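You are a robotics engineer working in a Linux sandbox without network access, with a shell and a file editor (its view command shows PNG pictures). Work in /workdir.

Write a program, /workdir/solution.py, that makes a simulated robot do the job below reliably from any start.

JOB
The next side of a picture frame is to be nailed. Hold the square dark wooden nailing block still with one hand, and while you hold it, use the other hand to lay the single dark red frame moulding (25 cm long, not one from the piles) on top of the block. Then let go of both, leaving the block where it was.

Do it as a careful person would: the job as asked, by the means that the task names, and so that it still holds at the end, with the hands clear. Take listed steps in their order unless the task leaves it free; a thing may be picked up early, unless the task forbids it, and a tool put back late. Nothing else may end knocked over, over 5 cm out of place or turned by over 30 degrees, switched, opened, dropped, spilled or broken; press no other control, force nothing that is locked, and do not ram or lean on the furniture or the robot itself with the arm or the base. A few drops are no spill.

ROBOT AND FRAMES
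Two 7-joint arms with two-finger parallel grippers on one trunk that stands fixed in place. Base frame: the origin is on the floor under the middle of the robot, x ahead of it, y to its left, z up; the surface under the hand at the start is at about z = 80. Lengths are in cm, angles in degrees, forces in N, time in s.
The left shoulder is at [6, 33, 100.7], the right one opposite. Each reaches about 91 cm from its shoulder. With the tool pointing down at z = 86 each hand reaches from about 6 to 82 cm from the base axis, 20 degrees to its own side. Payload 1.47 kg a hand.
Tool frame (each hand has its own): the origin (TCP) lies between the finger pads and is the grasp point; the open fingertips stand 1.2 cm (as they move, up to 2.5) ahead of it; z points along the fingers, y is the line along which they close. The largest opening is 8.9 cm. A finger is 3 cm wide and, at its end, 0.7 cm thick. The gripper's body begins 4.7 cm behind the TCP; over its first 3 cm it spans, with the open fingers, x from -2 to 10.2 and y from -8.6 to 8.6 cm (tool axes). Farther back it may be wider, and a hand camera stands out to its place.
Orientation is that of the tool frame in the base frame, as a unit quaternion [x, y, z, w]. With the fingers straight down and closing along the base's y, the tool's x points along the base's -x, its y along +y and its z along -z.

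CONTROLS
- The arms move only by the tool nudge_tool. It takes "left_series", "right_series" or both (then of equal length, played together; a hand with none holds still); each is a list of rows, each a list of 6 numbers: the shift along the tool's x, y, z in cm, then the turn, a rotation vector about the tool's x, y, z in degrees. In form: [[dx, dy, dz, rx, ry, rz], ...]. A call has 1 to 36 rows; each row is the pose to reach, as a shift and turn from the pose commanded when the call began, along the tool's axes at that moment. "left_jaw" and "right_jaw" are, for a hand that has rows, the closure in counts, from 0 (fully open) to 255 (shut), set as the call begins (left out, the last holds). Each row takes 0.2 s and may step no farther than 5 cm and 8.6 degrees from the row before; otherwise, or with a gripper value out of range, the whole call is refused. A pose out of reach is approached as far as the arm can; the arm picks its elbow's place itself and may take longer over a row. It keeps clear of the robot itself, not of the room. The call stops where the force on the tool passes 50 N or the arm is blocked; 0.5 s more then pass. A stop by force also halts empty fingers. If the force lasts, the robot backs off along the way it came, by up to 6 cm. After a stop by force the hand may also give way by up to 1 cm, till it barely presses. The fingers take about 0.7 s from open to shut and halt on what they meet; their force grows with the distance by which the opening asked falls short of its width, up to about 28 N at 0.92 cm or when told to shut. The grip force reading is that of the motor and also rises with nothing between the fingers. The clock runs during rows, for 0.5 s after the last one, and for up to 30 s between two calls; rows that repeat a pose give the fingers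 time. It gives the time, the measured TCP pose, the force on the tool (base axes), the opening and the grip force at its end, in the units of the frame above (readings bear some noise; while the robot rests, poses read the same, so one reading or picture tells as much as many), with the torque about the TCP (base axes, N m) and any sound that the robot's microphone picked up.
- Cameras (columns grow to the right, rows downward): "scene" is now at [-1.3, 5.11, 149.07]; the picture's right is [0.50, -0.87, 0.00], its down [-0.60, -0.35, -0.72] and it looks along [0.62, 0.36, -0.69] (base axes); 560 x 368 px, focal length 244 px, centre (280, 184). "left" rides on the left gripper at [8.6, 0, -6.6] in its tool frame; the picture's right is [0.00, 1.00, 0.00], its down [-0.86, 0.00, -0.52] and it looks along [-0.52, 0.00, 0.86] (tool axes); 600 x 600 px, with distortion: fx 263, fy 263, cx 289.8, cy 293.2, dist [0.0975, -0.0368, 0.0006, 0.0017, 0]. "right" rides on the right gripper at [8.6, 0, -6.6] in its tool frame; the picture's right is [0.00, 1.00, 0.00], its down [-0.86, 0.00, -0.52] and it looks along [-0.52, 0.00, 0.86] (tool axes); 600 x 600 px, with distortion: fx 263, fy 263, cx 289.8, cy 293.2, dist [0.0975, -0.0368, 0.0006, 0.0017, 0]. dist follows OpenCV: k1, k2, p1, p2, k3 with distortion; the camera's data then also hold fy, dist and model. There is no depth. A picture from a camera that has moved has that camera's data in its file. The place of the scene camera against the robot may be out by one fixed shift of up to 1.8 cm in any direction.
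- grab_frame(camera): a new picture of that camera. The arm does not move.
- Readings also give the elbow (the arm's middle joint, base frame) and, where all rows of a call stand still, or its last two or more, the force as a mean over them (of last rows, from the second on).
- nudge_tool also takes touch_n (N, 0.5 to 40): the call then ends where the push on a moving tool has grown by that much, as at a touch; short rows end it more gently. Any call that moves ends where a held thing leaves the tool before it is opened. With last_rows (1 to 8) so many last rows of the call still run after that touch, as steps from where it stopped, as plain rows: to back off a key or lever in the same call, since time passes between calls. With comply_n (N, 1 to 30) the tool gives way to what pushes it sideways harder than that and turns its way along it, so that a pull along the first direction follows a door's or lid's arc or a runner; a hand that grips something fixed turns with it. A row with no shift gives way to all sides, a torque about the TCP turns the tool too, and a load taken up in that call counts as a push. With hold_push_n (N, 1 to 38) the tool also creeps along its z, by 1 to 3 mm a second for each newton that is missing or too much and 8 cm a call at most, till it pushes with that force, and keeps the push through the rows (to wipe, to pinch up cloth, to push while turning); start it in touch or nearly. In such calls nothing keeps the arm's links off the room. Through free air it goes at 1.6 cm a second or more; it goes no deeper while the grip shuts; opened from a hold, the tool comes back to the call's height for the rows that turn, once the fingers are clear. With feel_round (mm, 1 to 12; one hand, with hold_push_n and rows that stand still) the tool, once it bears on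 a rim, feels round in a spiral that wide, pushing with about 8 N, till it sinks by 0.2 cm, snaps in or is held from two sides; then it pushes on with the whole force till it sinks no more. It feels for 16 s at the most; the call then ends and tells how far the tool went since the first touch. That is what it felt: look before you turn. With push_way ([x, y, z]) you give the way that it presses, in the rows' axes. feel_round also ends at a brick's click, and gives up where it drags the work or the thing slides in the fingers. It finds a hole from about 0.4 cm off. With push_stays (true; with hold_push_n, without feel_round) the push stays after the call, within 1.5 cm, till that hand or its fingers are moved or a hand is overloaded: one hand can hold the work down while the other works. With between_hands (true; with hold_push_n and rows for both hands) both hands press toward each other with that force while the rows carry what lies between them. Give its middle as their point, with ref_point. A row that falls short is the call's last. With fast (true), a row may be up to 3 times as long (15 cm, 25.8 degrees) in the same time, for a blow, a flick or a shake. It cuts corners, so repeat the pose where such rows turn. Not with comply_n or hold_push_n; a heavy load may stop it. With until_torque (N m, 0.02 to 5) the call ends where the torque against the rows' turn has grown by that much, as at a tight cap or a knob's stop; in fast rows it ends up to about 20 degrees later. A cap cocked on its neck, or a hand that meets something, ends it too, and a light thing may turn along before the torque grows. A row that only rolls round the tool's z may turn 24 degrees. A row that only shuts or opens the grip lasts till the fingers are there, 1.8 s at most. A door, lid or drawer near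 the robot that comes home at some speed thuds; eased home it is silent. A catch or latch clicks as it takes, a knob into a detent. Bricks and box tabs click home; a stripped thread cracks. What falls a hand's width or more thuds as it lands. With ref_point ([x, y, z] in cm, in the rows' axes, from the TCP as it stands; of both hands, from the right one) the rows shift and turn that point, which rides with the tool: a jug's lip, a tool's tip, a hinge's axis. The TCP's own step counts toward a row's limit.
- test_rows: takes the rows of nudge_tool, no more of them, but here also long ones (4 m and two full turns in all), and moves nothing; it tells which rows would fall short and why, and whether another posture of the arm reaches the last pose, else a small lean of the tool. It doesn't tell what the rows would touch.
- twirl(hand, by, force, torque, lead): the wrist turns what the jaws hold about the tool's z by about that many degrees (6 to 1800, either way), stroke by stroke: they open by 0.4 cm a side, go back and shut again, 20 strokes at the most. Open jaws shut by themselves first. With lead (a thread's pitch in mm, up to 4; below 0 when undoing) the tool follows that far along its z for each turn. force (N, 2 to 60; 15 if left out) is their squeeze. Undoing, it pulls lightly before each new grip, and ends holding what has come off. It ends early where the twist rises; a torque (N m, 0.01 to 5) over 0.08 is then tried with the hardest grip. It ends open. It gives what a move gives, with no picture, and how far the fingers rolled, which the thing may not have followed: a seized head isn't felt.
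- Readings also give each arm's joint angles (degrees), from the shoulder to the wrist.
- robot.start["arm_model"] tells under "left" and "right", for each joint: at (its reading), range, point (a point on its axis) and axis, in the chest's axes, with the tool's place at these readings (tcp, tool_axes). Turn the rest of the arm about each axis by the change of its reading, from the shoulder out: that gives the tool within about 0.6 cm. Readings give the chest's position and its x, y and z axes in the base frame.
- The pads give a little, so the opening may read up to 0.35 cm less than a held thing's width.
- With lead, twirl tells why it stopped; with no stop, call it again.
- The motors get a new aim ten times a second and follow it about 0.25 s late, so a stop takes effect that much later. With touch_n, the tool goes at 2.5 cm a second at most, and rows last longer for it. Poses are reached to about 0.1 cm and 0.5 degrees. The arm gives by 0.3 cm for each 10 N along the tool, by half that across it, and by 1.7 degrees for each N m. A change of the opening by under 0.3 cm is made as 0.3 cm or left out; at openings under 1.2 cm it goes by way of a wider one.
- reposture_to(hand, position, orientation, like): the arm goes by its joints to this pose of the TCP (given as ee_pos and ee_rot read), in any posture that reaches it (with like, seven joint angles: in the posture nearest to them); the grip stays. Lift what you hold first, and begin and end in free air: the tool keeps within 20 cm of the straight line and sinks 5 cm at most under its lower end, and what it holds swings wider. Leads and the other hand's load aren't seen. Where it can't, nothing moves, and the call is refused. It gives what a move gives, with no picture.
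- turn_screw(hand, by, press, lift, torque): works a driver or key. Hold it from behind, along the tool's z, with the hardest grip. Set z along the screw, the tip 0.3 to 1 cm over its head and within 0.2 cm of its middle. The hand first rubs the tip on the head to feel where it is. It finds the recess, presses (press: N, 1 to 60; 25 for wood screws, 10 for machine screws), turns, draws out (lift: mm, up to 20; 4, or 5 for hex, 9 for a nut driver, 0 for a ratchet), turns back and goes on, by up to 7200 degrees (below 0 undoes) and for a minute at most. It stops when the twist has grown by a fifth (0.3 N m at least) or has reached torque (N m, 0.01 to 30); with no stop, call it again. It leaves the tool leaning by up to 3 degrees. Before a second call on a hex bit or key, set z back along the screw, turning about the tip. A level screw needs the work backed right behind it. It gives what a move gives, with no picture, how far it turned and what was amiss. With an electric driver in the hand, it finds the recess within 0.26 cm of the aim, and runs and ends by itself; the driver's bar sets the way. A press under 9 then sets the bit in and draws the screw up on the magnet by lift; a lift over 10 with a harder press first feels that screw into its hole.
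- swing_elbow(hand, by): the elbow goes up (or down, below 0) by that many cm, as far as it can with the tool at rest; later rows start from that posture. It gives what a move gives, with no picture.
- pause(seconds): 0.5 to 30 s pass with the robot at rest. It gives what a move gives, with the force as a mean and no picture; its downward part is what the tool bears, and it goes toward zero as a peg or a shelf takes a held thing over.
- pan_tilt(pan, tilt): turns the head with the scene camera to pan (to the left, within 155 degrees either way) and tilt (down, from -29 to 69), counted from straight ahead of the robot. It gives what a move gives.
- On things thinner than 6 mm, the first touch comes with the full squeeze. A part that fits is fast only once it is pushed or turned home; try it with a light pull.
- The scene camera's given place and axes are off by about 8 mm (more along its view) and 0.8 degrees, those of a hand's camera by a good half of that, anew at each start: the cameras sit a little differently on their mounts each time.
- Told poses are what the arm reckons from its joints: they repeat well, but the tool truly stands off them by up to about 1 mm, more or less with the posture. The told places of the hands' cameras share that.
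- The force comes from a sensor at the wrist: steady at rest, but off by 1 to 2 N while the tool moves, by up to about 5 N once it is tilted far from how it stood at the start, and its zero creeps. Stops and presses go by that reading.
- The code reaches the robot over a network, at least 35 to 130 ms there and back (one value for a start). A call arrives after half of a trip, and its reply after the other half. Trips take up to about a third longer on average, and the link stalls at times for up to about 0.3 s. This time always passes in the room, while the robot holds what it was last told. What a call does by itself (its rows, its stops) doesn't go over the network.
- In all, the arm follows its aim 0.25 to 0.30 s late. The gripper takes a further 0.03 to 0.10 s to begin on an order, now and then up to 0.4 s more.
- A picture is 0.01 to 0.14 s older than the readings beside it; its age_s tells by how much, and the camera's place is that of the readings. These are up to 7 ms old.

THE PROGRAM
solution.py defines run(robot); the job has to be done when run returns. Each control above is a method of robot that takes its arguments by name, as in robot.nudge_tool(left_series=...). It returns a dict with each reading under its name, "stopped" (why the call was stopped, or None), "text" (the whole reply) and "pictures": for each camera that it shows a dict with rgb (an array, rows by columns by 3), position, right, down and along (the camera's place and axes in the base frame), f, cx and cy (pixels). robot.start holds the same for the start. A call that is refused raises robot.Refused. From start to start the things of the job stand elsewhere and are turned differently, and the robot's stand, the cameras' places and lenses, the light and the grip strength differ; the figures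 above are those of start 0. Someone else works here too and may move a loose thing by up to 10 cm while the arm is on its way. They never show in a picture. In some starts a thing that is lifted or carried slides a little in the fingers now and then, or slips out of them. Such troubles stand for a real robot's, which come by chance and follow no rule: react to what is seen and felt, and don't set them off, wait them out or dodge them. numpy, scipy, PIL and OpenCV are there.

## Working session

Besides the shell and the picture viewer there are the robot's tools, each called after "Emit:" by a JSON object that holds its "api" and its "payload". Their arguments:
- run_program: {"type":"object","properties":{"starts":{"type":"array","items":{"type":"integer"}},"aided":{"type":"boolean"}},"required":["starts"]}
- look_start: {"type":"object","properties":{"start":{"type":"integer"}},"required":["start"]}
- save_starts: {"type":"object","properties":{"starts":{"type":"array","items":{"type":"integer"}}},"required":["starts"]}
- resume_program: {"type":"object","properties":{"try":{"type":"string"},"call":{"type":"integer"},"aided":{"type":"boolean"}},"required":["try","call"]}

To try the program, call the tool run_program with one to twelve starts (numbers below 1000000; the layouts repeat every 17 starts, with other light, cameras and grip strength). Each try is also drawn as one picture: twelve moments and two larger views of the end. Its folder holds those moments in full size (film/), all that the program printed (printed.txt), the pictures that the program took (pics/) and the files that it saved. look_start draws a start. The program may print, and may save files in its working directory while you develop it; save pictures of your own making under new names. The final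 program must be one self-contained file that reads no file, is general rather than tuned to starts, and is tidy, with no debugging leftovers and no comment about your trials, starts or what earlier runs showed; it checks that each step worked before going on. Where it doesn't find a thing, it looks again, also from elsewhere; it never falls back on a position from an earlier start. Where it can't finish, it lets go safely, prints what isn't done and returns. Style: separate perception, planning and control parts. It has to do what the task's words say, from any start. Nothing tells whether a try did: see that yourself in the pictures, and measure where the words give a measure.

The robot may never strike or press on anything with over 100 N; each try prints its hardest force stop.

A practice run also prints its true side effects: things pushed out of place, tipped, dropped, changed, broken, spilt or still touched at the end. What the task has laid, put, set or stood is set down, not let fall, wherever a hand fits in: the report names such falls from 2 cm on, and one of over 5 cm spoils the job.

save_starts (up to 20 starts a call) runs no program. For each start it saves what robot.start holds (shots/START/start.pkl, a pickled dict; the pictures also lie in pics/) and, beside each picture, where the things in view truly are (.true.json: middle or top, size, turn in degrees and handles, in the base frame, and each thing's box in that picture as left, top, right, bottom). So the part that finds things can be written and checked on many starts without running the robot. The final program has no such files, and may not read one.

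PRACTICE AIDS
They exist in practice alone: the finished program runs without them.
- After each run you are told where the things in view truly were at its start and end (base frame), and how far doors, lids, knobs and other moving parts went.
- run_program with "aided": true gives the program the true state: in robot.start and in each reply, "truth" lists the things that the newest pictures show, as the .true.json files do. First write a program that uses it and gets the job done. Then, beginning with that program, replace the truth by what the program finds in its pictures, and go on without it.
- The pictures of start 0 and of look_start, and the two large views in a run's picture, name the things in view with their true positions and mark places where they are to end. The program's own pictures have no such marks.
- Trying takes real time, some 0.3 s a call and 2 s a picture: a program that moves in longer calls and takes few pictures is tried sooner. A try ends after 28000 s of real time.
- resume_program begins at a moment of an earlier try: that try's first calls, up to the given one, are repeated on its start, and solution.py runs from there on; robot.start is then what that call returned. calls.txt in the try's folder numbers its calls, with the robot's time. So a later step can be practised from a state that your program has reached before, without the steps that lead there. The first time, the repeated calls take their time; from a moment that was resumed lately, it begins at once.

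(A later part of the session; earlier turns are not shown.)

View /workdir/runs/014_start10/film.png

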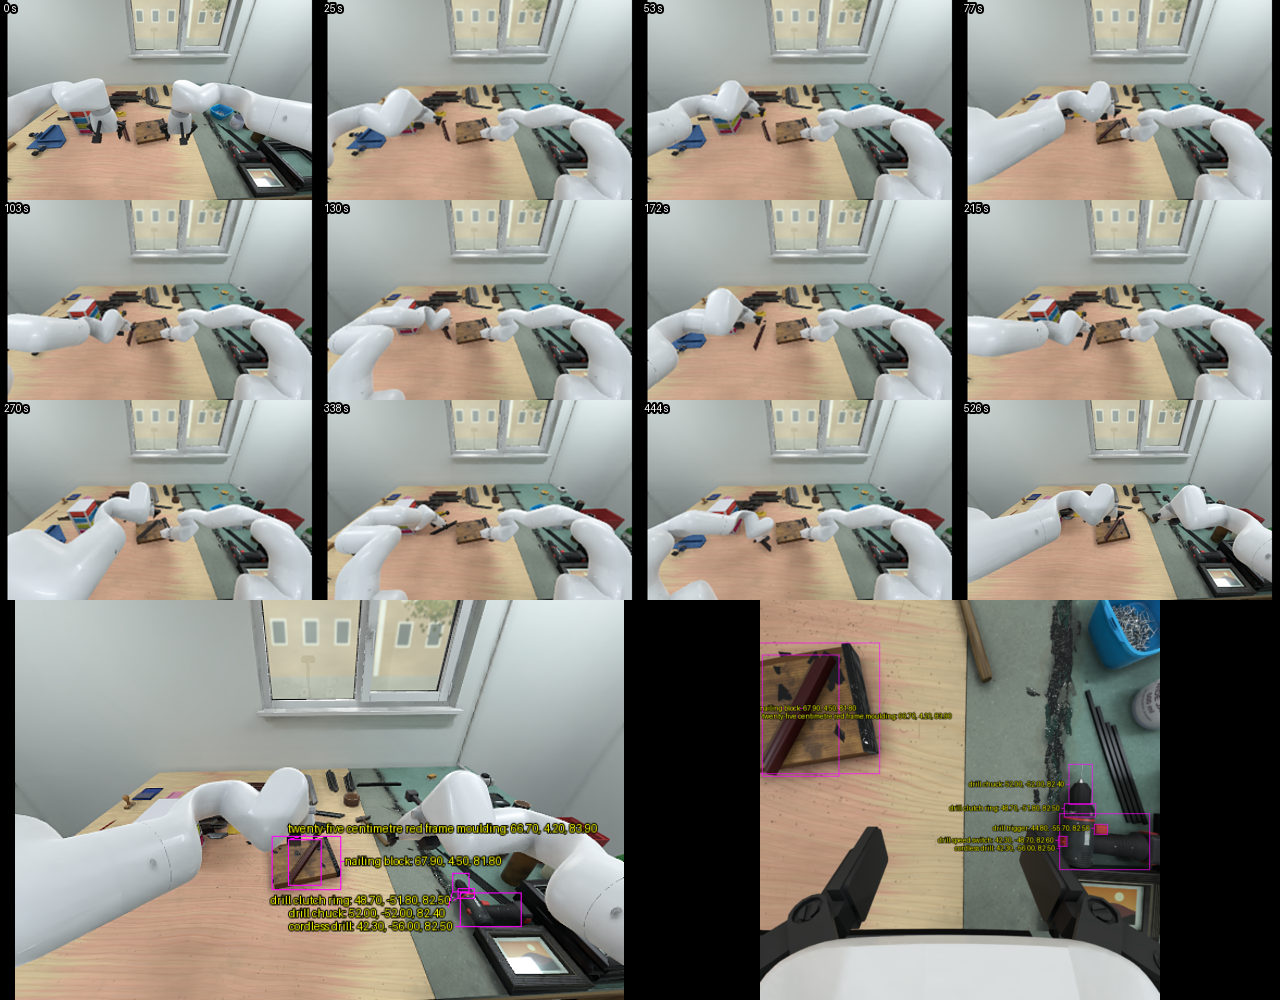

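```bash
cd /workdir && ls && cat dev/build.sh && wc -l src/* && cat src/00_head* src/10_see*
```

```text
dev
pics
runs
shots
solution.py
src
src_bak1
src_bak2
start0
#!/bin/bash
cd /workdir && cat src/00_head.py src/10_see.py src/20_plan.py src/30_ctrl.py src/40_job.py "$@" > solution.py && python3 -c "import ast;ast.parse(open('solution.py').read())" && wc -l solution.py
  136 src/00_head.py
  380 src/10_see.py
  272 src/20_plan.py
  135 src/30_ctrl.py
  333 src/40_job.py
 1256 total
"""Hold the nailing block down with one hand and lay the red moulding on it with the other.

Lengths are in cm, angles in degrees and forces in N, all in the base frame.
A hand pose is [x, y, z, yaw, pitch, lean]: the hand's camera side heads towards yaw, the
fingers point that way by pitch from straight down, and the hand leans to its left by lean.
"""
from contextlib import suppress
from copy import copy
from dataclasses import dataclass, replace
from itertools import islice, product

import cv2
import numpy as np
from scipy import ndimage
from scipy.spatial.transform import Rotation

TABLE_Z = 80.0

BLOCK_LENGTH, BLOCK_WIDTH, BLOCK_HEIGHT = 25.0, 20.6, 3.0
LIP_WIDTH, LIP_HEIGHT = 1.6, 0.7
STRIP_LENGTH, STRIP_WIDTH, STRIP_HEIGHT = 25.1, 3.0, 1.8
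BLOCK_HALF = np.array([BLOCK_LENGTH, BLOCK_WIDTH]) / 2
STRIP_HALF = np.array([STRIP_LENGTH, STRIP_WIDTH]) / 2

FULL_OPENING = 8.88
WIDE_OPENING, NARROW_OPENING = 6.5, 5.0
FINGER_HALF_WIDTH, FINGER_THICKNESS = 1.5, 1.6
TCP_TO_WRIST, WRIST_OFFSET, ARM_LENGTH = 24.7, 7.6, 64.9


class Trouble(Exception):
    """A step did not work out."""


class Miss(Trouble):
    """The moulding was missed or lost; it can be tried again with the block still held."""


# ----------------------------------------------------------------------------- geometry

def heading(yaw):
    angle = np.radians(yaw)
    return np.stack([np.cos(angle), np.sin(angle)], axis=-1)


def bearing(vector):
    return np.degrees(np.arctan2(vector[..., 1], vector[..., 0]))


def wrap(angle, period=360.0):
    return (angle + period / 2) % period - period / 2


def tool_axes(pose):
    """Rotation matrices (tool to base) of hand poses."""
    pose = np.asarray(pose, float)
    yaw, pitch, lean = np.radians(np.split(pose[..., 3:], 3, axis=-1))
    ahead = np.concatenate([np.cos(yaw), np.sin(yaw), np.zeros_like(yaw)], axis=-1)
    up = np.concatenate([-np.sin(yaw) * np.sin(lean), np.cos(yaw) * np.sin(lean), np.cos(lean)], axis=-1)
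    x = ahead * np.cos(pitch) + up * np.sin(pitch)
    z = ahead * np.sin(pitch) - up * np.cos(pitch)
    return np.stack([x, np.cross(z, x), z], axis=-1)


def shifted(pose, by):
    return np.asarray(pose, float) + [*by, 0, 0, 0]


def raised(pose, by):
    return shifted(pose, (0, 0, by))


def grid_of(*axes):
    """All combinations of the values, one to a row."""
    return np.array(list(product(*axes)), float)


def interpolate(way, step, turn):
    """Poses along the waypoints after the first, at most step and turn apart."""
    poses = []
    for start, end in zip(way[:-1], way[1:]):
        change = np.asarray(end, float) - start
        count = max(np.linalg.norm(change[:3]) / step, np.linalg.norm(change[3:]) / turn, 1)
        count = int(np.ceil(count))
        poses += [start + change * k / count for k in range(1, count + 1)]
    return np.array(poses)


def tip_depth(opening, pitch):
    """How far the lowest corner of the fingers lies under the TCP."""
    ahead = np.interp(opening, [0, 3.0, 4.0, 5.4, 6.8, 8.9], [2.45, 2.52, 2.43, 2.24, 1.95, 1.25])
    return ahead * np.cos(np.radians(pitch)) + FINGER_HALF_WIDTH * np.abs(np.sin(np.radians(pitch)))


@dataclass(frozen=True)
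class Thing:
    """Where a thing lies: its middle, the direction of its length and the level under it.

    The block's length points from its lip to its open end. With a slope, the end that
    the length points to is the higher one.
    """
    xy: np.ndarray
    yaw: float
    base: float
    slope: float = 0.0
    on_edge: bool = False
    score: float = 0.0

    def axes(self):
        return np.stack([heading(self.yaw), heading(self.yaw + 90)])

    def to_base(self, local):
        return self.xy + np.asarray(local) @ self.axes()

    def to_local(self, xy):
        return (np.asarray(xy) - self.xy) @ self.axes().T

    def turned_round(self):
        return replace(self, yaw=wrap(self.yaw + 180), slope=-self.slope)

    def place(self, points):
        """Points given along, across and above the thing's underside, in the base frame."""
        rise = points[:, 0] * np.sin(np.radians(self.slope))
        return np.column_stack([self.to_base(points[:, :2]), self.base + rise + points[:, 2]])

    def distance_from(self, half_size, xy):
        """How far places lie outside a rectangle round the thing's middle."""
        return np.linalg.norm(np.maximum(np.abs(self.to_local(xy)) - half_size, 0), axis=-1)

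    def is_near(self, other, distance, turn):
        return (np.linalg.norm(self.xy - other.xy) < distance
                and abs(wrap(self.yaw - other.yaw, 180)) < turn)

    def __str__(self):
        return f"({self.xy[0]:.1f}, {self.xy[1]:.1f}, {self.base:.1f}) at {wrap(self.yaw):.0f} degrees"


# ----------------------------------------------------------------------------- perception

WORK_MIDDLE, WORK_HALF = np.array([62.0, 0.0]), np.array([33.0, 60.0])
NEARBY = 13.0

BLOCK_CORNERS = np.array(
    [*product((-BLOCK_LENGTH / 2, BLOCK_LENGTH / 2), (-BLOCK_WIDTH / 2, BLOCK_WIDTH / 2), (0, BLOCK_HEIGHT)),
     *product((-BLOCK_LENGTH / 2, LIP_WIDTH - BLOCK_LENGTH / 2), (-BLOCK_WIDTH / 2, BLOCK_WIDTH / 2),
              (BLOCK_HEIGHT + LIP_HEIGHT,))])
STRIP_PROFILE = ((1.5, 0.0), (1.5, 1.3), (0.8, STRIP_HEIGHT), (-1.5, 1.0), (-1.5, 0.0))
STRIP_CORNERS = np.array([(end * (STRIP_LENGTH / 2 - STRIP_WIDTH / 2 + across), across, height)
                          for end in (-1, 1) for across, height in STRIP_PROFILE])
# On edge the moulding shows its grey mitres; only the part between them is dark.
EDGE_CORNERS = grid_of((-10.0, 10.0), (-STRIP_HEIGHT / 2, STRIP_HEIGHT / 2), (0, STRIP_WIDTH))

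# Weights on the logarithms of red, green and blue.
GREEN = np.array([0.0, 1.0, 0.0])
WINE = np.array([1.0, -2.0, 1.0])
OCHRE = np.array([1.0, 0.0, -1.0])
STRIP_TINT = np.array([0.0, -2.0, 1.0])
BLOCK_TINT = np.array([0.3, 0.0, -1.3])


def own_hand_parts(opening):
    """Convex parts of a hand that its own camera sees, in the tool frame."""
    tip, inner = tip_depth(opening, 0) + 0.2, opening / 2 - 0.3
    parts = [grid_of((-3, 3.2), (-12, 12), (-6, -4.6))]
    for side in (-1, 1):
        end = grid_of((-1.8, 1.8), side * np.array([inner, inner + 1.4]), (tip,))
        root = grid_of((-1.8, 2.0), side * np.array([inner, inner + 3.0]), (tip - 5,))
        knuckle = grid_of((-1.8, 2.0), side * np.array([inner, inner + 6.5]), (-5.5,))
        parts += [np.vstack([end, root]), np.vstack([root, knuckle])]
    return parts


def ball_parts(centres, radii):
    """Convex parts that cover spheres."""
    ways = grid_of(*[(-1, 0, 1)] * 3)
    ways /= np.maximum(np.linalg.norm(ways, axis=1, keepdims=True), 1)
    return [centre + (radius + 0.8) * ways for centre, radius in zip(centres, radii)]


class View:
    """An undistorted picture as logarithms of colour, NaN wherever the robot is in the way."""

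    def __init__(self, picture, hidden_parts=(), eye_shift=0.0):
        lens = np.array([[picture["f"], 0, picture["cx"]],
                         [0, picture.get("fy", picture["f"]), picture["cy"]], [0, 0, 1]], float)
        rgb = np.asarray(picture["rgb"], np.float32)
        distortion = np.asarray(picture.get("dist", np.zeros(5)), float)
        maps = cv2.initUndistortRectifyMap(lens, distortion, None, lens, rgb.shape[1::-1], cv2.CV_32FC1)
        self.eye = np.asarray(picture["position"], float) + eye_shift
        self.matrix = lens @ np.array([picture["right"], picture["down"], picture["along"]], float)
        self.colour = self.lookup(np.log(cv2.GaussianBlur(rgb, (0, 0), 0.8) + 10), *maps)
        self.colour = self.without(hidden_parts).colour
        self.bench = np.nanmedian(self.colour[::4, ::4], axis=(0, 1))

    @staticmethod
    def lookup(image, columns, rows):
        return cv2.remap(image, columns.astype(np.float32), rows.astype(np.float32),
                         cv2.INTER_LINEAR, borderValue=(np.nan,) * 4)

    def project(self, points):
        rays = (points - self.eye) @ self.matrix.T
        return rays[..., :2] / np.maximum(rays[..., 2:], 0.5), rays[..., 2] > 0.5

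    def without(self, parts):
        """The view with all that convex parts cover blanked out."""
        mask = np.zeros(self.colour.shape[:2], np.uint8)
        for part in parts:
            pixels, ahead = self.project(part)
            if ahead.sum() >= 3:
                cv2.fillConvexPoly(mask, cv2.convexHull(pixels[ahead].astype(np.int32)), 1)
        view = copy(self)
        view.colour = np.where(mask[..., None], np.float32(np.nan), self.colour)
        return view

    def is_vivid(self, colours):
        """Which colours have a hue far from the bench's."""
        change = np.nan_to_num(colours - self.bench)
        return (np.abs(change @ OCHRE) > 0.75) | (np.abs(change @ WINE) > 0.6)

    def sample(self, points, image=None):
        """The picture (or an image laid over it) at a two-dimensional array of points."""
        pixels, ahead = self.project(points)
        pixels = np.where(ahead[..., None], pixels, -10)
        return self.lookup(self.colour if image is None else image, pixels[..., 0], pixels[..., 1])

    def patch(self, thing, along, across, height):
        """The colours seen on a grid of points on a thing, one to a row."""
        colours = self.sample(thing.place(grid_of(along, across, (height,)))[None])[0]
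        return colours[np.isfinite(colours[:, 0])]


def mounting_error(view, tcp, axes, opening):
    """How far a hand camera sits from its told place (tool frame), judged by the open fingers."""
    inner = opening / 2
    rim = np.array([[1.45, inner + 0.7, -2.0], [1.45, inner + 0.7, 1.0], [1.3, inner + 0.65, 1.1],
                    [1.3, inner + 0.05, 1.1], [-1.3, inner, 1.1], [-1.45, inner, -2.0]])
    points, normals = [], []
    for side in (-1, 1):
        corners = tcp + (rim * [1, side, 1]) @ axes.T
        pixels = view.project(corners)[0]
        for k in (0, 2, 3, 4):
            along = (pixels[k + 1] - pixels[k]) / np.linalg.norm(pixels[k + 1] - pixels[k])
            points += list(np.linspace(corners[k], corners[k + 1], 10)[1:-1])
            normals += [side * along[::-1] * [-1, 1]] * 8
    brightness = np.ascontiguousarray(view.colour[..., 1])
    shift = np.zeros(3)
    for spacing, step in ((0.18, 5.0), (0.04, 1.5)):
        shifts = shift + spacing * grid_of(*[range(-9, 10)] * 3)
        pixels = view.project(np.array(points) - (shifts @ axes.T)[:, None])[0]
        outside, inside = (view.lookup(brightness, *np.moveaxis(pixels + way * np.array(normals), -1, 0))
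                           for way in (step, -step))
        scores = np.nan_to_num(saturated(outside - inside)).mean(axis=1)
        shift = shifts[np.argmax(scores)]
    return shift, scores.max()


def saturated(contrast):
    return contrast / np.sqrt(contrast ** 2 + 0.25)


def level_grid(middle, half_cells, cell, z):
    xs, ys = (middle[k] + cell * np.arange(-half_cells[k], half_cells[k] + 1) for k in (0, 1))
    return np.stack(np.broadcast_arrays(xs[:, None], ys[None, :], z), axis=-1)


@dataclass(frozen=True)
class Model:
    """A thing's corners, the height at which its outline shows and the tint that sets it off."""
    corners: np.ndarray
    rim: float
    tint: np.ndarray
    spacing: float
    least_seen: float
    on_edge: bool = False

    def outline(self, thing, eye):
        """Points on the outline, as cast from the eye onto the rim's level, and their normals."""
        points = self.place_on_rim(thing, eye)
        hull = cv2.convexHull(points.astype(np.float32))[:, 0].astype(float)
        edges = np.roll(hull, -1, axis=0) - hull
        lengths = np.linalg.norm(edges, axis=1)
        starts = np.cumsum(lengths) - lengths
        stations = np.arange(self.spacing / 2, lengths.sum(), self.spacing)
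        edge = np.searchsorted(starts, stations) - 1
        along = edges[edge] / lengths[edge, None]
        return hull[edge] + along * (stations - starts[edge])[:, None], along[:, ::-1] * [1, -1]

    def place_on_rim(self, thing, eye):
        points = thing.place(self.corners)
        if eye is None:
            return points[:, :2] - thing.xy
        scale = (eye[2] - thing.base - self.rim) / (eye[2] - points[:, 2:])
        return eye[:2] + (points[:, :2] - eye[:2]) * scale - thing.xy


BLOCK = Model(BLOCK_CORNERS, 2.5, BLOCK_TINT, 1.8, 0.5)
STRIP = Model(STRIP_CORNERS, 1.0, STRIP_TINT, 1.0, 0.35)
STRIP_ON_EDGE = Model(EDGE_CORNERS, 1.5, STRIP_TINT, 1.0, 0.35, on_edge=True)


def match(view, model, guesses, half, cell, step, perspective=True):
    """Slides each guess's outline over the view; yields the best fits, apart from one another.

    A fit's score is the mean contrast, from -1 to 1, between points step inside and outside it.
    """
    first = guesses[0]
    window = np.ceil(np.broadcast_to(half, 2) / cell).astype(int)
    border = int((np.linalg.norm(model.corners[:, :2], axis=1).max() + step + 8) / cell)
    image = view.sample(level_grid(first.xy, window + border, cell, first.base + model.rim))
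    image = image @ model.tint.astype(np.float32)
    size = 2 * window + 1

    def at(offset):
        row, column = border + np.clip(np.rint(offset / cell).astype(int), -border, border)
        return image[row:row + size[0], column:column + size[1]]

    scores = []
    for guess in guesses:
        points, normals = model.outline(guess, view.eye if perspective else None)
        contrast = np.array([at(p - step * n) - at(p + step * n) for p, n in zip(points, normals)])
        seen = np.isfinite(contrast).mean(axis=0)
        total = np.nan_to_num(saturated(contrast)).mean(axis=0)
        scores.append(np.where(seen > model.least_seen, total / (0.15 + 0.85 * seen), -1.0))
    scores = np.array(scores)
    while scores.max() > 0:
        index, row, column = np.unravel_index(np.argmax(scores), scores.shape)
        yield replace(guesses[index], xy=first.xy + cell * ([row, column] - window),
                      score=float(scores[index, row, column]))
        apart = int(3.0 / cell)
        scores[:, max(row - apart, 0):row + apart + 1, max(column - apart, 0):column + apart + 1] = -1


def candidates(view, model, base, earlier):
    """Rough fits at any angle, round an earlier place or, without one, all over the bench."""
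    middle, half = (earlier.xy, NEARBY) if earlier else (WORK_MIDDLE, WORK_HALF)
    guesses = [Thing(middle, yaw, base, on_edge=model.on_edge) for yaw in range(0, 180, 5)]
    return islice(match(view, model, guesses, half, 0.7, 1.2, perspective=False), 4)


def refine(view, model, thing, rest=lambda thing: thing):
    """Fits the outline closely, either way round; rest gives a guess its height and slope."""
    for half, cell, step, turns in ((3.0, 0.25, 0.7, np.arange(-6, 6.1, 1.5)),
                                    (1.0, 0.12, 0.35, np.arange(-1.5, 1.6, 0.5))):
        thing = rest(thing)
        guesses = [replace(way, yaw=way.yaw + turn) for turn in turns for way in (thing, thing.turned_round())]
        thing = next(match(view, model, guesses, half, cell, step), replace(thing, score=0.0))
    return rest(thing)


def typical(colours, weights):
    return np.median(colours @ weights) if len(colours) >= 5 else np.nan


def face_lip(view, block, earlier):
    """Turns the block's length so that it points away from the black lip."""
    across = np.linspace(-8, 8, 17)
    wood = typical(view.patch(block, np.linspace(-8, 8, 9), across, BLOCK_HEIGHT), OCHRE + GREEN)
    ends = [view.patch(block, end * np.array([11.4, 11.7, 12.0]), across, BLOCK_HEIGHT + 0.3) for end in (-1, 1)]
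    blackness = np.nan_to_num([wood - typical(end, OCHRE + GREEN) for end in ends], nan=0.5)
    flip = blackness[1] > blackness[0]
    if earlier is not None and abs(blackness[1] - blackness[0]) < 0.4:
        flip = abs(wrap(block.yaw - earlier.yaw)) > 90
    return block.turned_round() if flip else block


def block_is_wooden(view, block):
    """Its top has to be brown, and darker than the bench beside it."""
    along = np.linspace(-10, 10, 15)
    top = view.patch(block, along, np.linspace(-8.5, 8.5, 15), BLOCK_HEIGHT)
    beside = view.patch(block, along, (-15, -13.5, 13.5, 15), 0.0)
    return (typical(top, OCHRE) > 0.25 and typical(top, WINE) < 0.2
            and typical(beside, GREEN) - typical(top, GREEN) > 0.15)


def best_of(fits):
    return max(filter(None, fits), key=lambda fit: fit.score, default=None)


def find_block(view, earlier=None):
    """The block, or None. An earlier sight of it stands unless another place fits clearly better."""
    base = earlier.base if earlier else TABLE_Z
    fits = [refine(view, BLOCK, rough) for rough in candidates(view, BLOCK, base, earlier)]
    best = best_of(fit for fit in fits if fit.score > 0.45 and block_is_wooden(view, fit))
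    if best and earlier:
        again = refine(view, BLOCK, earlier)
        if again.is_near(earlier, 1.5, 5.0) and again.score > best.score - 0.1:
            return earlier
    return best and face_lip(view, best, earlier)


def rest_strip(strip, block):
    """Gives the moulding the height and slope that it has on the bench, on the block or leaning."""
    stations = np.linspace(-1, 1, 45) * (STRIP_LENGTH / 2 - 2.0)
    over = stations[block.distance_from(BLOCK_HALF, strip.to_base(np.outer(stations, [1, 0]))) == 0]
    if not len(over):
        return replace(strip, base=block.base, slope=0.0)
    edge = over[np.argmin(np.abs(over))]
    if abs(edge) < 0.1:
        return replace(strip, base=block.base + BLOCK_HEIGHT, slope=0.0)
    rise = BLOCK_HEIGHT / (STRIP_LENGTH / 2 + abs(edge))
    return replace(strip, base=block.base + rise * STRIP_LENGTH / 2,
                   slope=np.sign(edge) * np.degrees(np.arcsin(rise)))


def dark_parts(block, eye):
    """The block's lip and the sides that it shows to the eye."""
    parts = [grid_of((-BLOCK_HALF[0] - 0.3, LIP_WIDTH - BLOCK_HALF[0] + 0.3), (-BLOCK_HALF[1], BLOCK_HALF[1]),
                     (BLOCK_HEIGHT, BLOCK_HEIGHT + LIP_HEIGHT))]
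    for axis, side in product((0, 1), (-1, 1)):
        if side * block.to_local(eye[:2])[axis] > BLOCK_HALF[axis]:
            parts.append(BLOCK_CORNERS[side * BLOCK_CORNERS[:, axis] >= BLOCK_HALF[axis]])
    return [block.place(part) for part in parts]


def body_and_sides(view, strip):
    """The colours on the moulding and those along either side of it."""
    along = np.linspace(-9, 9, 37)
    across, height = ((-0.4, 0.0, 0.4), 2.5) if strip.on_edge else ((0.2, 0.6, 1.0), 1.5)
    sides = [view.patch(strip, along, side * np.array([3.5, 4.5, 5.5]), 0.0) for side in (-1, 1)]
    return view.patch(strip, along, across, height), sides


def is_single_bar(view, strip):
    """It has to be dark and dull, with plain and lighter ground along either side of it."""
    body, sides = body_and_sides(view, strip)
    contrast = typical(body, STRIP_TINT) - np.array([typical(side, STRIP_TINT) for side in sides])
    beside = np.vstack(sides)
    return (typical(body, WINE) < 1.2 and not np.any(contrast < 0.2)
            and view.is_vivid(beside).sum() < len(beside) / 4)


def is_red(view, strip):
    body, sides = body_and_sides(view, strip)
    return typical(body, WINE) > max(typical(np.vstack(sides), WINE), 0.0) + 0.15


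def find_strip(view, block, earlier=None, tumbled=False):
    """The moulding, or None; with an earlier sight of it, only near there.

    Once it has tumbled, it may stand on edge or show its black back.
    """
    view = view.without(dark_parts(block, view.eye))
    base = earlier.base if earlier else block.base + 1.0

    def best_fit(model):
        fits = [refine(view, model, rough, lambda strip: rest_strip(strip, block))
                for rough in candidates(view, model, base, earlier)]
        return best_of(fit for fit in fits if fit.score > (0.35 if earlier else 0.5)
                       and is_single_bar(view, fit) and (tumbled or is_red(view, fit)))

    flat, on_edge = best_fit(STRIP), best_fit(STRIP_ON_EDGE) if tumbled else None
    return on_edge if on_edge and (flat is None or on_edge.score > flat.score + 0.05) else flat


def back_side(view, strip):
    """On which side (1 left, -1 right) a moulding on edge has its black back and not its red face."""
    across = np.linspace(-1.5, 1.5, 31)
    bands = [view.patch(strip, np.linspace(-9, 9, 37), (offset,), STRIP_WIDTH - 0.3) for offset in across]
    light, warmth = (np.array([typical(band, weights) for band in bands]) for weights in (GREEN, OCHRE))
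    dark = light < (np.fmin.reduce(light) + np.fmax.reduce(light)) / 2
    return -1 if dark.sum() > 2 and np.cov(across[dark], warmth[dark])[0, 1] > 0 else 1


class HeightMap:
    """Room that things on the bench may fill: what no view has shown against the bare bench."""
    CELL, CELLS = 2.0, np.array([40, 85, 22])
    CORNER = np.array([34.0, -84.0, TABLE_Z])

    def __init__(self):
        self.points = self.CORNER + self.CELL * np.moveaxis(np.indices(self.CELLS), 0, -1)
        self.clear = np.zeros(self.CELLS, bool)
        self.covered = np.zeros(self.CELLS[:2], bool)

    def add(self, view):
        odd = view.is_vivid(view.colour) | ((view.bench - view.colour) @ GREEN > 1.0)
        odd = cv2.dilate(odd.astype(np.float32), cv2.getStructuringElement(cv2.MORPH_ELLIPSE, (31, 31)))
        odd[np.isnan(view.colour[..., 0])] = np.nan
        seen = view.sample(self.points.reshape(-1, self.CELLS[2], 3), odd).reshape(self.CELLS)
        self.clear |= seen < 0.5
        self.covered |= seen[..., 0] > 0.5

    def gaps(self, block, strip):
        """A function that tells how far spheres stay from bulky things other than the work."""
        feet = ~self.clear[..., 0]
        for thing, half_size in ((block, BLOCK_HALF), (strip, STRIP_HALF)):
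            if thing:
                feet &= thing.distance_from(half_size, self.points[:, :, 0, :2]) > 4.5
        feet = ndimage.binary_opening(feet, np.ones((6, 6))) & self.covered
        filled = feet[..., None] & ~np.logical_or.accumulate(self.clear, axis=2)
        room = np.full(self.CELLS, np.inf)
        if filled.any():
            room = ndimage.distance_transform_edt(~filled, sampling=self.CELL) - self.CELL / 2

        def gap(centres, radii):
            cells = np.clip(np.rint((centres - self.CORNER) / self.CELL).astype(int), 0, self.CELLS - 1)
            return (room[tuple(np.moveaxis(cells, -1, 0))] - radii).min(axis=-1)

        return gap


class Camera:
    """A hand's camera; it learns its mounting error from its best sight of the open fingers."""

    def __init__(self, arm, other_arm):
        self.arm, self.other_arm = arm, other_arm
        self.error, self.best_score = np.zeros(3), 0.57

    def look(self):
        picture = self.arm.picture()
        tcp, axes, opening = self.arm.position, self.arm.axes, self.arm.opening
        if opening > FULL_OPENING - 0.2:
            error, score = mounting_error(View(picture), tcp, axes, opening)
            if score > self.best_score:
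                self.error, self.best_score = error, score
        hidden = [tcp + part @ axes.T for part in own_hand_parts(opening)]
        return View(picture, hidden + ball_parts(*self.other_arm.spheres()), axes @ self.error)
```

```bash
cd /workdir && cat src/20_plan* src/30_ctrl*
```

```text
# ----------------------------------------------------------------------------- planning

PITCH_COSTS = {30: 0.0, 40: 0.5, 50: 1.5, 15: 2.0, 0: 3.0}
TIP_CLEARANCE = 0.25
HOLD_INSET = 3.0
HOVER = 10.0
CARRY_LIFT = 1.8
LOOK_HEIGHT = 29.0
DRAG_LENGTH = 5.0
EDGE_GRIP_RISE, TIPPING_LEAN = 1.05, 45.0
CHOICES = 6
TOP_MIDDLE = np.array([LIP_WIDTH / 2, 0.0])
TOP_HALF = BLOCK_HALF - TOP_MIDDLE


def shortfall(value, wanted):
    return np.maximum(wanted - value, 0.0)


def pitch_cost(pitches):
    return np.array([PITCH_COSTS[pitch] for pitch in pitches])


def hovering(pose):
    """The pose to come down from: above, and so far back that the camera sees all round the goal."""
    return shifted(pose, (*(-HOVER * np.sin(np.radians(pose[4])) * heading(pose[3])), HOVER))


def cheapest(options):
    """The few best of (cost, choice) pairs, in order, without the impossible ones."""
    return sorted((option for option in options if np.isfinite(option[0])), key=lambda option: option[0])[:CHOICES]


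@dataclass(frozen=True)
class ArmShape:
    """Reach of one arm, and spheres that cover its hand and wrist."""
    shoulder: np.ndarray

    @property
    def side(self):
        return np.sign(self.shoulder[1])

    def outward(self, xy):
        return bearing(np.asarray(xy)[..., :2] - self.shoulder[:2])

    def wrist(self, poses):
        along = tool_axes(poses)[..., 2]
        neck = poses[..., :3] - TCP_TO_WRIST * along
        across = self.shoulder - neck
        across -= along * np.sum(across * along, axis=-1, keepdims=True)
        return neck + WRIST_OFFSET * across / np.linalg.norm(across, axis=-1, keepdims=True)

    def reach_cost(self, poses):
        """Zero for poses well in reach, infinite for those out of it."""
        wrist = self.wrist(poses)
        stretch = np.linalg.norm(wrist - self.shoulder, axis=-1)
        roll = np.abs(poses[..., 3] - self.outward(wrist))
        cost = (0.4 * shortfall(ARM_LENGTH - stretch, 3.5) ** 2
                + 0.05 * shortfall(stretch, 28.0) ** 2 + (roll / 100) ** 4)
        return np.where((stretch < ARM_LENGTH - 0.5) & (stretch > 18) & (roll < 155), cost, np.inf)

    def spheres(self, poses, opening, load=None):
        """Centres and radii. With load, they also cover a moulding whose middle is that far ahead."""
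        finger, knuckle = opening / 2 + 0.3, 3.5 + 0.3 * opening
        local = np.array([
            [0, finger, 0.5, 1.8], [0, -finger, 0.5, 1.8],
            [0, knuckle, -6, 2.5], [0, -knuckle, -6, 2.5],
            [8, 0, -7, 3], [5, 0, -12, 3],
            [0, 0, -10, 5], [0, 0, -15, 5], [0, 0, -21, 5], [0, 0, -27, 5.5]])
        centres = poses[..., None, :3] + np.einsum("...ij,kj->...ki", tool_axes(poses), local[:, :3])
        wrist = self.wrist(poses)[..., None, :]
        inward = self.shoulder - wrist
        forearm = wrist + 8 * inward / np.linalg.norm(inward, axis=-1, keepdims=True)
        centres, radii = [centres, wrist, forearm], [*local[:, 3], 6.0, 5.5]
        if load is not None:
            stations = load + np.linspace(-11.5, 11.5, 9)[:, None]
            level = tool_axes(poses * [1, 1, 1, 1, 0, 0])[..., None, :, 0]
            centres.append(poses[..., None, :3] + stations * level - [0, 0, 2])
            radii += [1.8] * len(stations)
        return np.concatenate(centres, axis=-2), np.array(radii)

    def poses_on(self, xy, surface, yaw, pitch, opening):
        """Poses with the lowest finger corner on a surface, wound as little as their yaw allows."""
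        outward = self.outward(xy)
        columns = np.broadcast_arrays(xy[..., 0], xy[..., 1], surface + tip_depth(opening, pitch),
                                      outward + wrap(yaw - outward), pitch, 0.0)
        return np.stack(columns, axis=-1)


def gap_between(first, second):
    """Smallest gap between two sets of spheres, for each pose of the first."""
    apart = np.linalg.norm(first[0][..., :, None, :] - second[0], axis=-1)
    return (apart - first[1][:, None] - second[1]).min(axis=(-2, -1))


def gap_cost(gap):
    return np.where(gap > 0.5, 0.5 * shortfall(gap, 5.0) ** 2, np.inf)


@dataclass(frozen=True)
class Surroundings:
    """What a moving hand has to keep clear of: the other hand and bulky things on the bench."""
    shape: ArmShape
    other_hand: tuple
    gap_to_things: callable

    def cost(self, poses, opening, load=None):
        spheres = self.shape.spheres(poses, opening, load)
        return (self.shape.reach_cost(poses) + gap_cost(gap_between(spheres, self.other_hand))
                + 0.5 * shortfall(self.gap_to_things(*spheres), 4.0) ** 2)

    def descent_cost(self, pose, opening):
        return self.cost(np.array([hovering(pose), raised(pose, 3.5), pose]), opening).max()

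    def route(self, start, end, opening, load=None):
        """The clearest of a few ways between two poses, and its cost."""
        def blend(place, turn):
            between = start + (end - start) * [place, place, 0, turn, turn, turn]
            return raised(between, max(end[2] - start[2], 0))

        ways = [[end], *([blend(place, turn), end] for place, turn in product((0, 1), repeat=2))]
        for place, back, aside in product((0.25, 0.5), (0, 8, 16), (0, -7, 7)):
            ways.append([*(shifted(blend(place, turn), (-back, aside, 0)) for turn in (0, 1)), end])
        costs = []
        for way in ways:
            poses = interpolate([start, *way], 3.0, 10.0)
            cost = self.cost(poses, opening, load)
            costs.append(cost.max() + 0.01 * cost.sum() + 0.03 * len(poses))
        return ways[int(np.argmin(costs))], min(costs)


def plan_look(around, xy):
    """A pose high over the bench from which the hand's camera sees the place well."""
    back, aside, pitch = grid_of(np.arange(10, 46, 4), np.arange(0, 31, 5), (30, 45)).T
    poses = np.column_stack(np.broadcast_arrays(
        np.maximum(xy[0] - back, 36.0), xy[1] + around.shape.side * aside, TABLE_Z + LOOK_HEIGHT, 0, pitch, 0))
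    cost = ((back - 14) / 8) ** 2 + (aside / 8) ** 2 + (pitch - 30) / 10 + around.cost(poses, FULL_OPENING + 4)
    if not np.isfinite(cost).any():
        raise Trouble("there is no pose to look from")
    return poses[np.argmin(cost)]


def lay_options(shape, block):
    """Poses that lay the moulding flat on the block's top, clear of its lip, and their costs."""
    shifts = np.arange(-4.5, 4.6, 1.5)
    grid = grid_of(shifts, shifts, np.arange(0, 360, 10), PITCH_COSTS)
    shift, turn, pitch = grid[:, :2], grid[:, 2], grid[:, 3]
    extent = np.abs(heading(turn)) * STRIP_HALF[0] + np.abs(heading(turn + 90)) * STRIP_HALF[1]
    lip_gap = TOP_HALF[0] + shift[:, 0] - extent[:, 0]
    overhang = np.maximum(np.abs(shift) + extent - TOP_HALF, 0).max(axis=1)
    poses = shape.poses_on(block.to_base(TOP_MIDDLE + shift), block.base + BLOCK_HEIGHT + TIP_CLEARANCE,
                           block.yaw + turn, pitch, STRIP_WIDTH)
    cost = (0.15 * np.sum(shift ** 2, axis=1) + 0.5 * overhang ** 2 + shortfall(lip_gap, 2.0) ** 2
            + pitch_cost(pitch) + shape.reach_cost(raised(poses, CARRY_LIFT)))
    usable = np.isfinite(cost) & (lip_gap > 0.8)
    if not usable.any():
        raise Trouble("the block's top is out of reach")
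    return poses[usable], cost[usable]


def plan_holds(holder, layer, block, strip):
    """Poses that press on the block, those that leave the other hand the most room first."""
    lays, lay_cost = lay_options(layer, block)
    good = np.argsort(lay_cost)[:250]
    laying, lay_cost = layer.spheres(lays[good], WIDE_OPENING, load=0.0), lay_cost[good]
    turns, pitches = grid_of((0, 180), PITCH_COSTS).T
    grasps = layer.poses_on(strip.xy, strip.base, strip.yaw + turns, pitches, STRIP_WIDTH)
    taking, take_cost = layer.spheres(grasps, FULL_OPENING), layer.reach_cost(grasps) + pitch_cost(pitches)
    options = []
    for spot, turn, pitch in product(grid_of((-1, 0, 1), (-1, 0, 1)), (0, -25, 25), (30, 40, 50)):
        xy = block.to_base(TOP_MIDDLE + spot * (TOP_HALF - HOLD_INSET))
        if strip.distance_from(STRIP_HALF, xy) > 4.0:
            pose = holder.poses_on(xy, block.base + BLOCK_HEIGHT, holder.outward(xy) + turn, pitch, 0)
            holding = holder.spheres(pose, 0)
            gap = gap_between(laying, holding)
            options.append((holder.reach_cost(np.array([pose, raised(pose, 3.5)])).max()
                            + abs(turn) / 50 + (pitch - 30) / 30
                            + np.min(lay_cost + gap_cost(gap) - 0.1 * np.minimum(gap, 8))
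                            + np.min(take_cost + gap_cost(gap_between(taking, holding))), pose))
    return [pose for _, pose in cheapest(options)]


@dataclass(frozen=True)
class Grip:
    """A hold on the moulding, whose middle is load ahead of the fingers.

    The hand comes down with the given opening. The moulding is level at level_pitch, and
    one that stands on edge tips onto its back when it is let go at the given lean.
    """
    pose: np.ndarray
    opening: float
    load: float
    level_pitch: float
    lean: float = 0.0


def finger_room(strip, block):
    """How far from its middle to take the moulding and how wide to open; None if the block is in the way."""
    if strip.base > block.base + BLOCK_HEIGHT - 0.01:
        return 0.0, WIDE_OPENING
    for shift, opening in product((0, -2, 2, -4, 4, -6, 6), (WIDE_OPENING, NARROW_OPENING)):
        outside = opening / 2 + FINGER_THICKNESS
        fingers = strip.to_base(grid_of(shift + np.linspace(-2.6, 2.6, 5), (-outside, outside)))
        if block.distance_from(BLOCK_HALF, fingers).min() > 0.4:
            return shift, opening
    return None


def grip_options(shape, strip, block, shift, opening):
    underside = strip.place(np.array([[shift, 0.0, 0.0]]))[0]
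    tips = max(underside[2] - 0.4, block.base + TIP_CLEARANCE) if strip.slope else underside[2] + TIP_CLEARANCE
    return [Grip(shape.poses_on(underside[:2], tips, strip.yaw + turn, pitch + sense * strip.slope, STRIP_WIDTH),
                 opening, -sense * shift, pitch)
            for pitch, (turn, sense) in product(PITCH_COSTS, ((0, 1), (180, -1)))]


def tipping_grip(grip, side):
    """A higher grip on a moulding on edge, which leaves room to lean it towards its back."""
    return replace(grip, pose=raised(grip.pose, EDGE_GRIP_RISE), lean=side * TIPPING_LEAN)


def plan_drag(around, strip, block):
    """A pose with the shut fingers on the moulding, and the slide that draws it away from the block."""
    away = strip.axes()[1] * -np.sign(strip.to_local(block.xy)[1])
    turns, pitches = grid_of((0, 180), PITCH_COSTS).T
    top = strip.base + (STRIP_WIDTH if strip.on_edge else STRIP_HEIGHT)
    poses = around.shape.poses_on(strip.xy + 0.3 * away, top, strip.yaw + turns, pitches, 0)
    costs = pitch_cost(pitches) + [around.descent_cost(pose, 0) for pose in poses]
    if not np.isfinite(costs).any():
        raise Trouble("the moulding lies too close to the block and cannot be reached")
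    return poses[np.argmin(costs)], DRAG_LENGTH * away


@dataclass(frozen=True)
class Transfer:
    """How the moulding gets onto the block: the grip, the waypoints and the laying pose."""
    grip: Grip
    carry: list
    lay: np.ndarray

    @property
    def way(self):
        return [self.grip.pose, *self.carry, self.lay]


def plan_transfers(around, block, grips):
    """Ways to lay the moulding level on the block with one of the grips, the best first."""
    centred, lay_cost = lay_options(around.shape, block)
    pairs = []
    for grip in grips:
        alike = centred[:, 4] == grip.level_pitch
        lays = centred[alike] + [0, 0, EDGE_GRIP_RISE if grip.lean else 0, 0, 0, grip.lean]
        lays[:, :2] -= grip.load * heading(lays[:, 3])
        costs = (lay_cost[alike] + around.cost(lays, WIDE_OPENING, grip.load)
                 + np.abs(lays[:, 3] - grip.pose[3]) / 120 + around.descent_cost(grip.pose, FULL_OPENING))
        sectors = lays[:, 3] // 60
        for sector in np.unique(sectors):
            best = np.flatnonzero(sectors == sector)[np.argmin(costs[sectors == sector])]
            pairs.append((costs[best], (grip, lays[best])))
    options = []
    for cost, (grip, lay) in cheapest(pairs):
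        above = raised(lay, CARRY_LIFT)
        lifted = np.array([*grip.pose[:2], above[2], grip.pose[3], grip.level_pitch, 0.0])
        way, way_cost = around.route(lifted, above, STRIP_WIDTH, grip.load)
        options.append((cost + way_cost, Transfer(grip, [lifted, *way], lay)))
    return [transfer for _, transfer in cheapest(options)]


def is_on_top(xy, block, margin):
    """Whether a place lies over the block's flat top, by a margin."""
    return bool(np.all(np.abs(block.to_local(xy) - TOP_MIDDLE) < TOP_HALF - margin))

# ----------------------------------------------------------------------------- control

MAX_ROWS = 36
EASY_JOINTS = [0.0, -33.0, 10.0, 137.0, 0.0, 45.0, 5.0]


class Link:
    """The robot and its newest readings."""

    def __init__(self, robot):
        self.robot, self.readings = robot, robot.start

    def act(self, control, **arguments):
        """Calls a control that moves the robot; tells why it was stopped, or None."""
        try:
            self.readings = control(**arguments)
        except self.robot.Refused as refusal:
            raise Trouble(f"a move was refused: {refusal}") from None
        return self.readings["stopped"]


class Arm:
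    def __init__(self, link, name):
        self.link, self.robot, self.name = link, link.robot, name
        joint = link.robot.start["arm_model"][name]["point"][0]
        self.shape = ArmShape(np.add(link.readings["chest position"], joint))
        self.winding = self.shape.outward(self.position) + self.shape.side * self.read("joint angles")[6]

    def read(self, key):
        return np.array(self.link.readings[f"{self.name}_{key}"], float)

    def picture(self):
        return self.robot.grab_frame(camera=self.name)["pictures"][self.name]

    @property
    def position(self):
        return self.read("ee_pos")

    @property
    def opening(self):
        return float(self.read("gripper_width"))

    @property
    def axes(self):
        return Rotation.from_quat(self.read("ee_rot")).as_matrix()

    @property
    def pose(self):
        """The measured pose, its yaw counted the way the wrist is wound."""
        axes = self.axes
        yaw, pitch, lean = np.degrees([np.arctan2(axes[0, 1], -axes[1, 1]), np.arctan2(axes[2, 0], -axes[2, 2]),
                                       np.arcsin(axes[2, 1])])
        return np.array([*self.position, self.winding + wrap(yaw - self.winding), pitch, lean])

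    @property
    def tip_level(self):
        return self.position[2] - tip_depth(self.opening, self.pose[4])

    @property
    def upward_force(self):
        return self.read("wrist_force")[2]

    def spheres(self):
        return self.shape.spheres(self.pose, self.opening)

    def is_at(self, pose):
        error = self.pose - pose
        return np.linalg.norm(error[:3]) < 0.6 and np.linalg.norm(error[3:]) < 2.5

    def is_twisted(self):
        """Whether the shoulder or the wrist has flipped over, which brings joints near their stops."""
        joints = self.read("joint angles")
        return np.abs(joints[[0, 2, 4]]).max() > 100 or joints[5] < 0

    def rows_to(self, poses):
        axes = self.axes
        turns = Rotation.from_matrix(axes.T @ tool_axes(poses)).as_rotvec(degrees=True)
        return np.hstack([(poses[:, :3] - self.position) @ axes, turns]).tolist()

    def can_follow(self, way):
        rows = self.rows_to(interpolate([self.pose, *way], 15.0, 45.0)[:MAX_ROWS])
        with suppress(self.robot.Refused):
            return "every row is in reach" in self.robot.test_rows(**{f"{self.name}_series": rows})["text"]
        return False

    def send(self, rows, opening=None, **options):
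        if opening is not None:
            options[f"{self.name}_jaw"] = int(round(255 * (1 - opening / FULL_OPENING)))
        return self.link.act(self.robot.nudge_tool, **{f"{self.name}_series": rows}, **options)

    def follow(self, way, step, turn, **options):
        """Runs along the waypoints; tells why the arm stopped early, or None."""
        poses = interpolate([self.pose, *way], step, turn)
        for part in np.array_split(poses, -(-len(poses) // MAX_ROWS)):
            self.winding = (part[:, 3].min() + part[:, 3].max()) / 2
            stopped = self.send(self.rows_to(part), **options)
            if stopped:
                return stopped
        return None

    def move(self, *way, step=3.5, turn=7.0, exact=True, **options):
        """Goes through free air and checks that the hand was not stopped and, if exact, has arrived."""
        stopped = self.follow(way, step, turn, **options)
        if not stopped and not self.is_at(way[-1]):
            stopped = self.follow(way[-1:], step, turn)
        if stopped or (exact and not self.is_at(way[-1])):
            raise Trouble(f"the {self.name} hand did not arrive: {stopped or 'it fell short'}")

    def untwist(self, pose):
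        """Goes by the joints into the easy posture at a pose high over the bench."""
        self.link.act(self.robot.reposture_to, hand=self.name, position=pose[:3].tolist(),
                      orientation=Rotation.from_matrix(tool_axes(pose)).as_quat().tolist(), like=EASY_JOINTS)
        self.winding = pose[3]

    def rise_to(self, level):
        """Lifts the fingertips straight up to a level, as far as the arm reaches."""
        if self.tip_level < level - 0.2:
            self.follow([raised(self.pose, level - self.tip_level)], 1.0, 2.0)

    def draw_back(self, distance):
        self.follow([shifted(self.pose, -distance * self.axes[:, 2])], 0.6, 2.0)

    def lower(self, pose, force):
        """Goes slowly towards the pose; tells whether the move ended before it, as at a touch."""
        return self.follow([pose], 0.4, 2.0, touch_n=force) is not None

    def set_opening(self, opening):
        self.send([[0.0] * 6] * 4, opening=opening)

    def press(self, force, slide=(0.0, 0.0), **options):
        """Presses straight down, sliding over the surface meanwhile if told to."""
        rows = np.outer(np.linspace(0, 1, 10), [*([*slide, 0.0] @ self.axes), 0, 0, 0])
        self.send(rows.tolist(), hold_push_n=force, push_way=(-self.axes[2]).tolist(), **options)
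```

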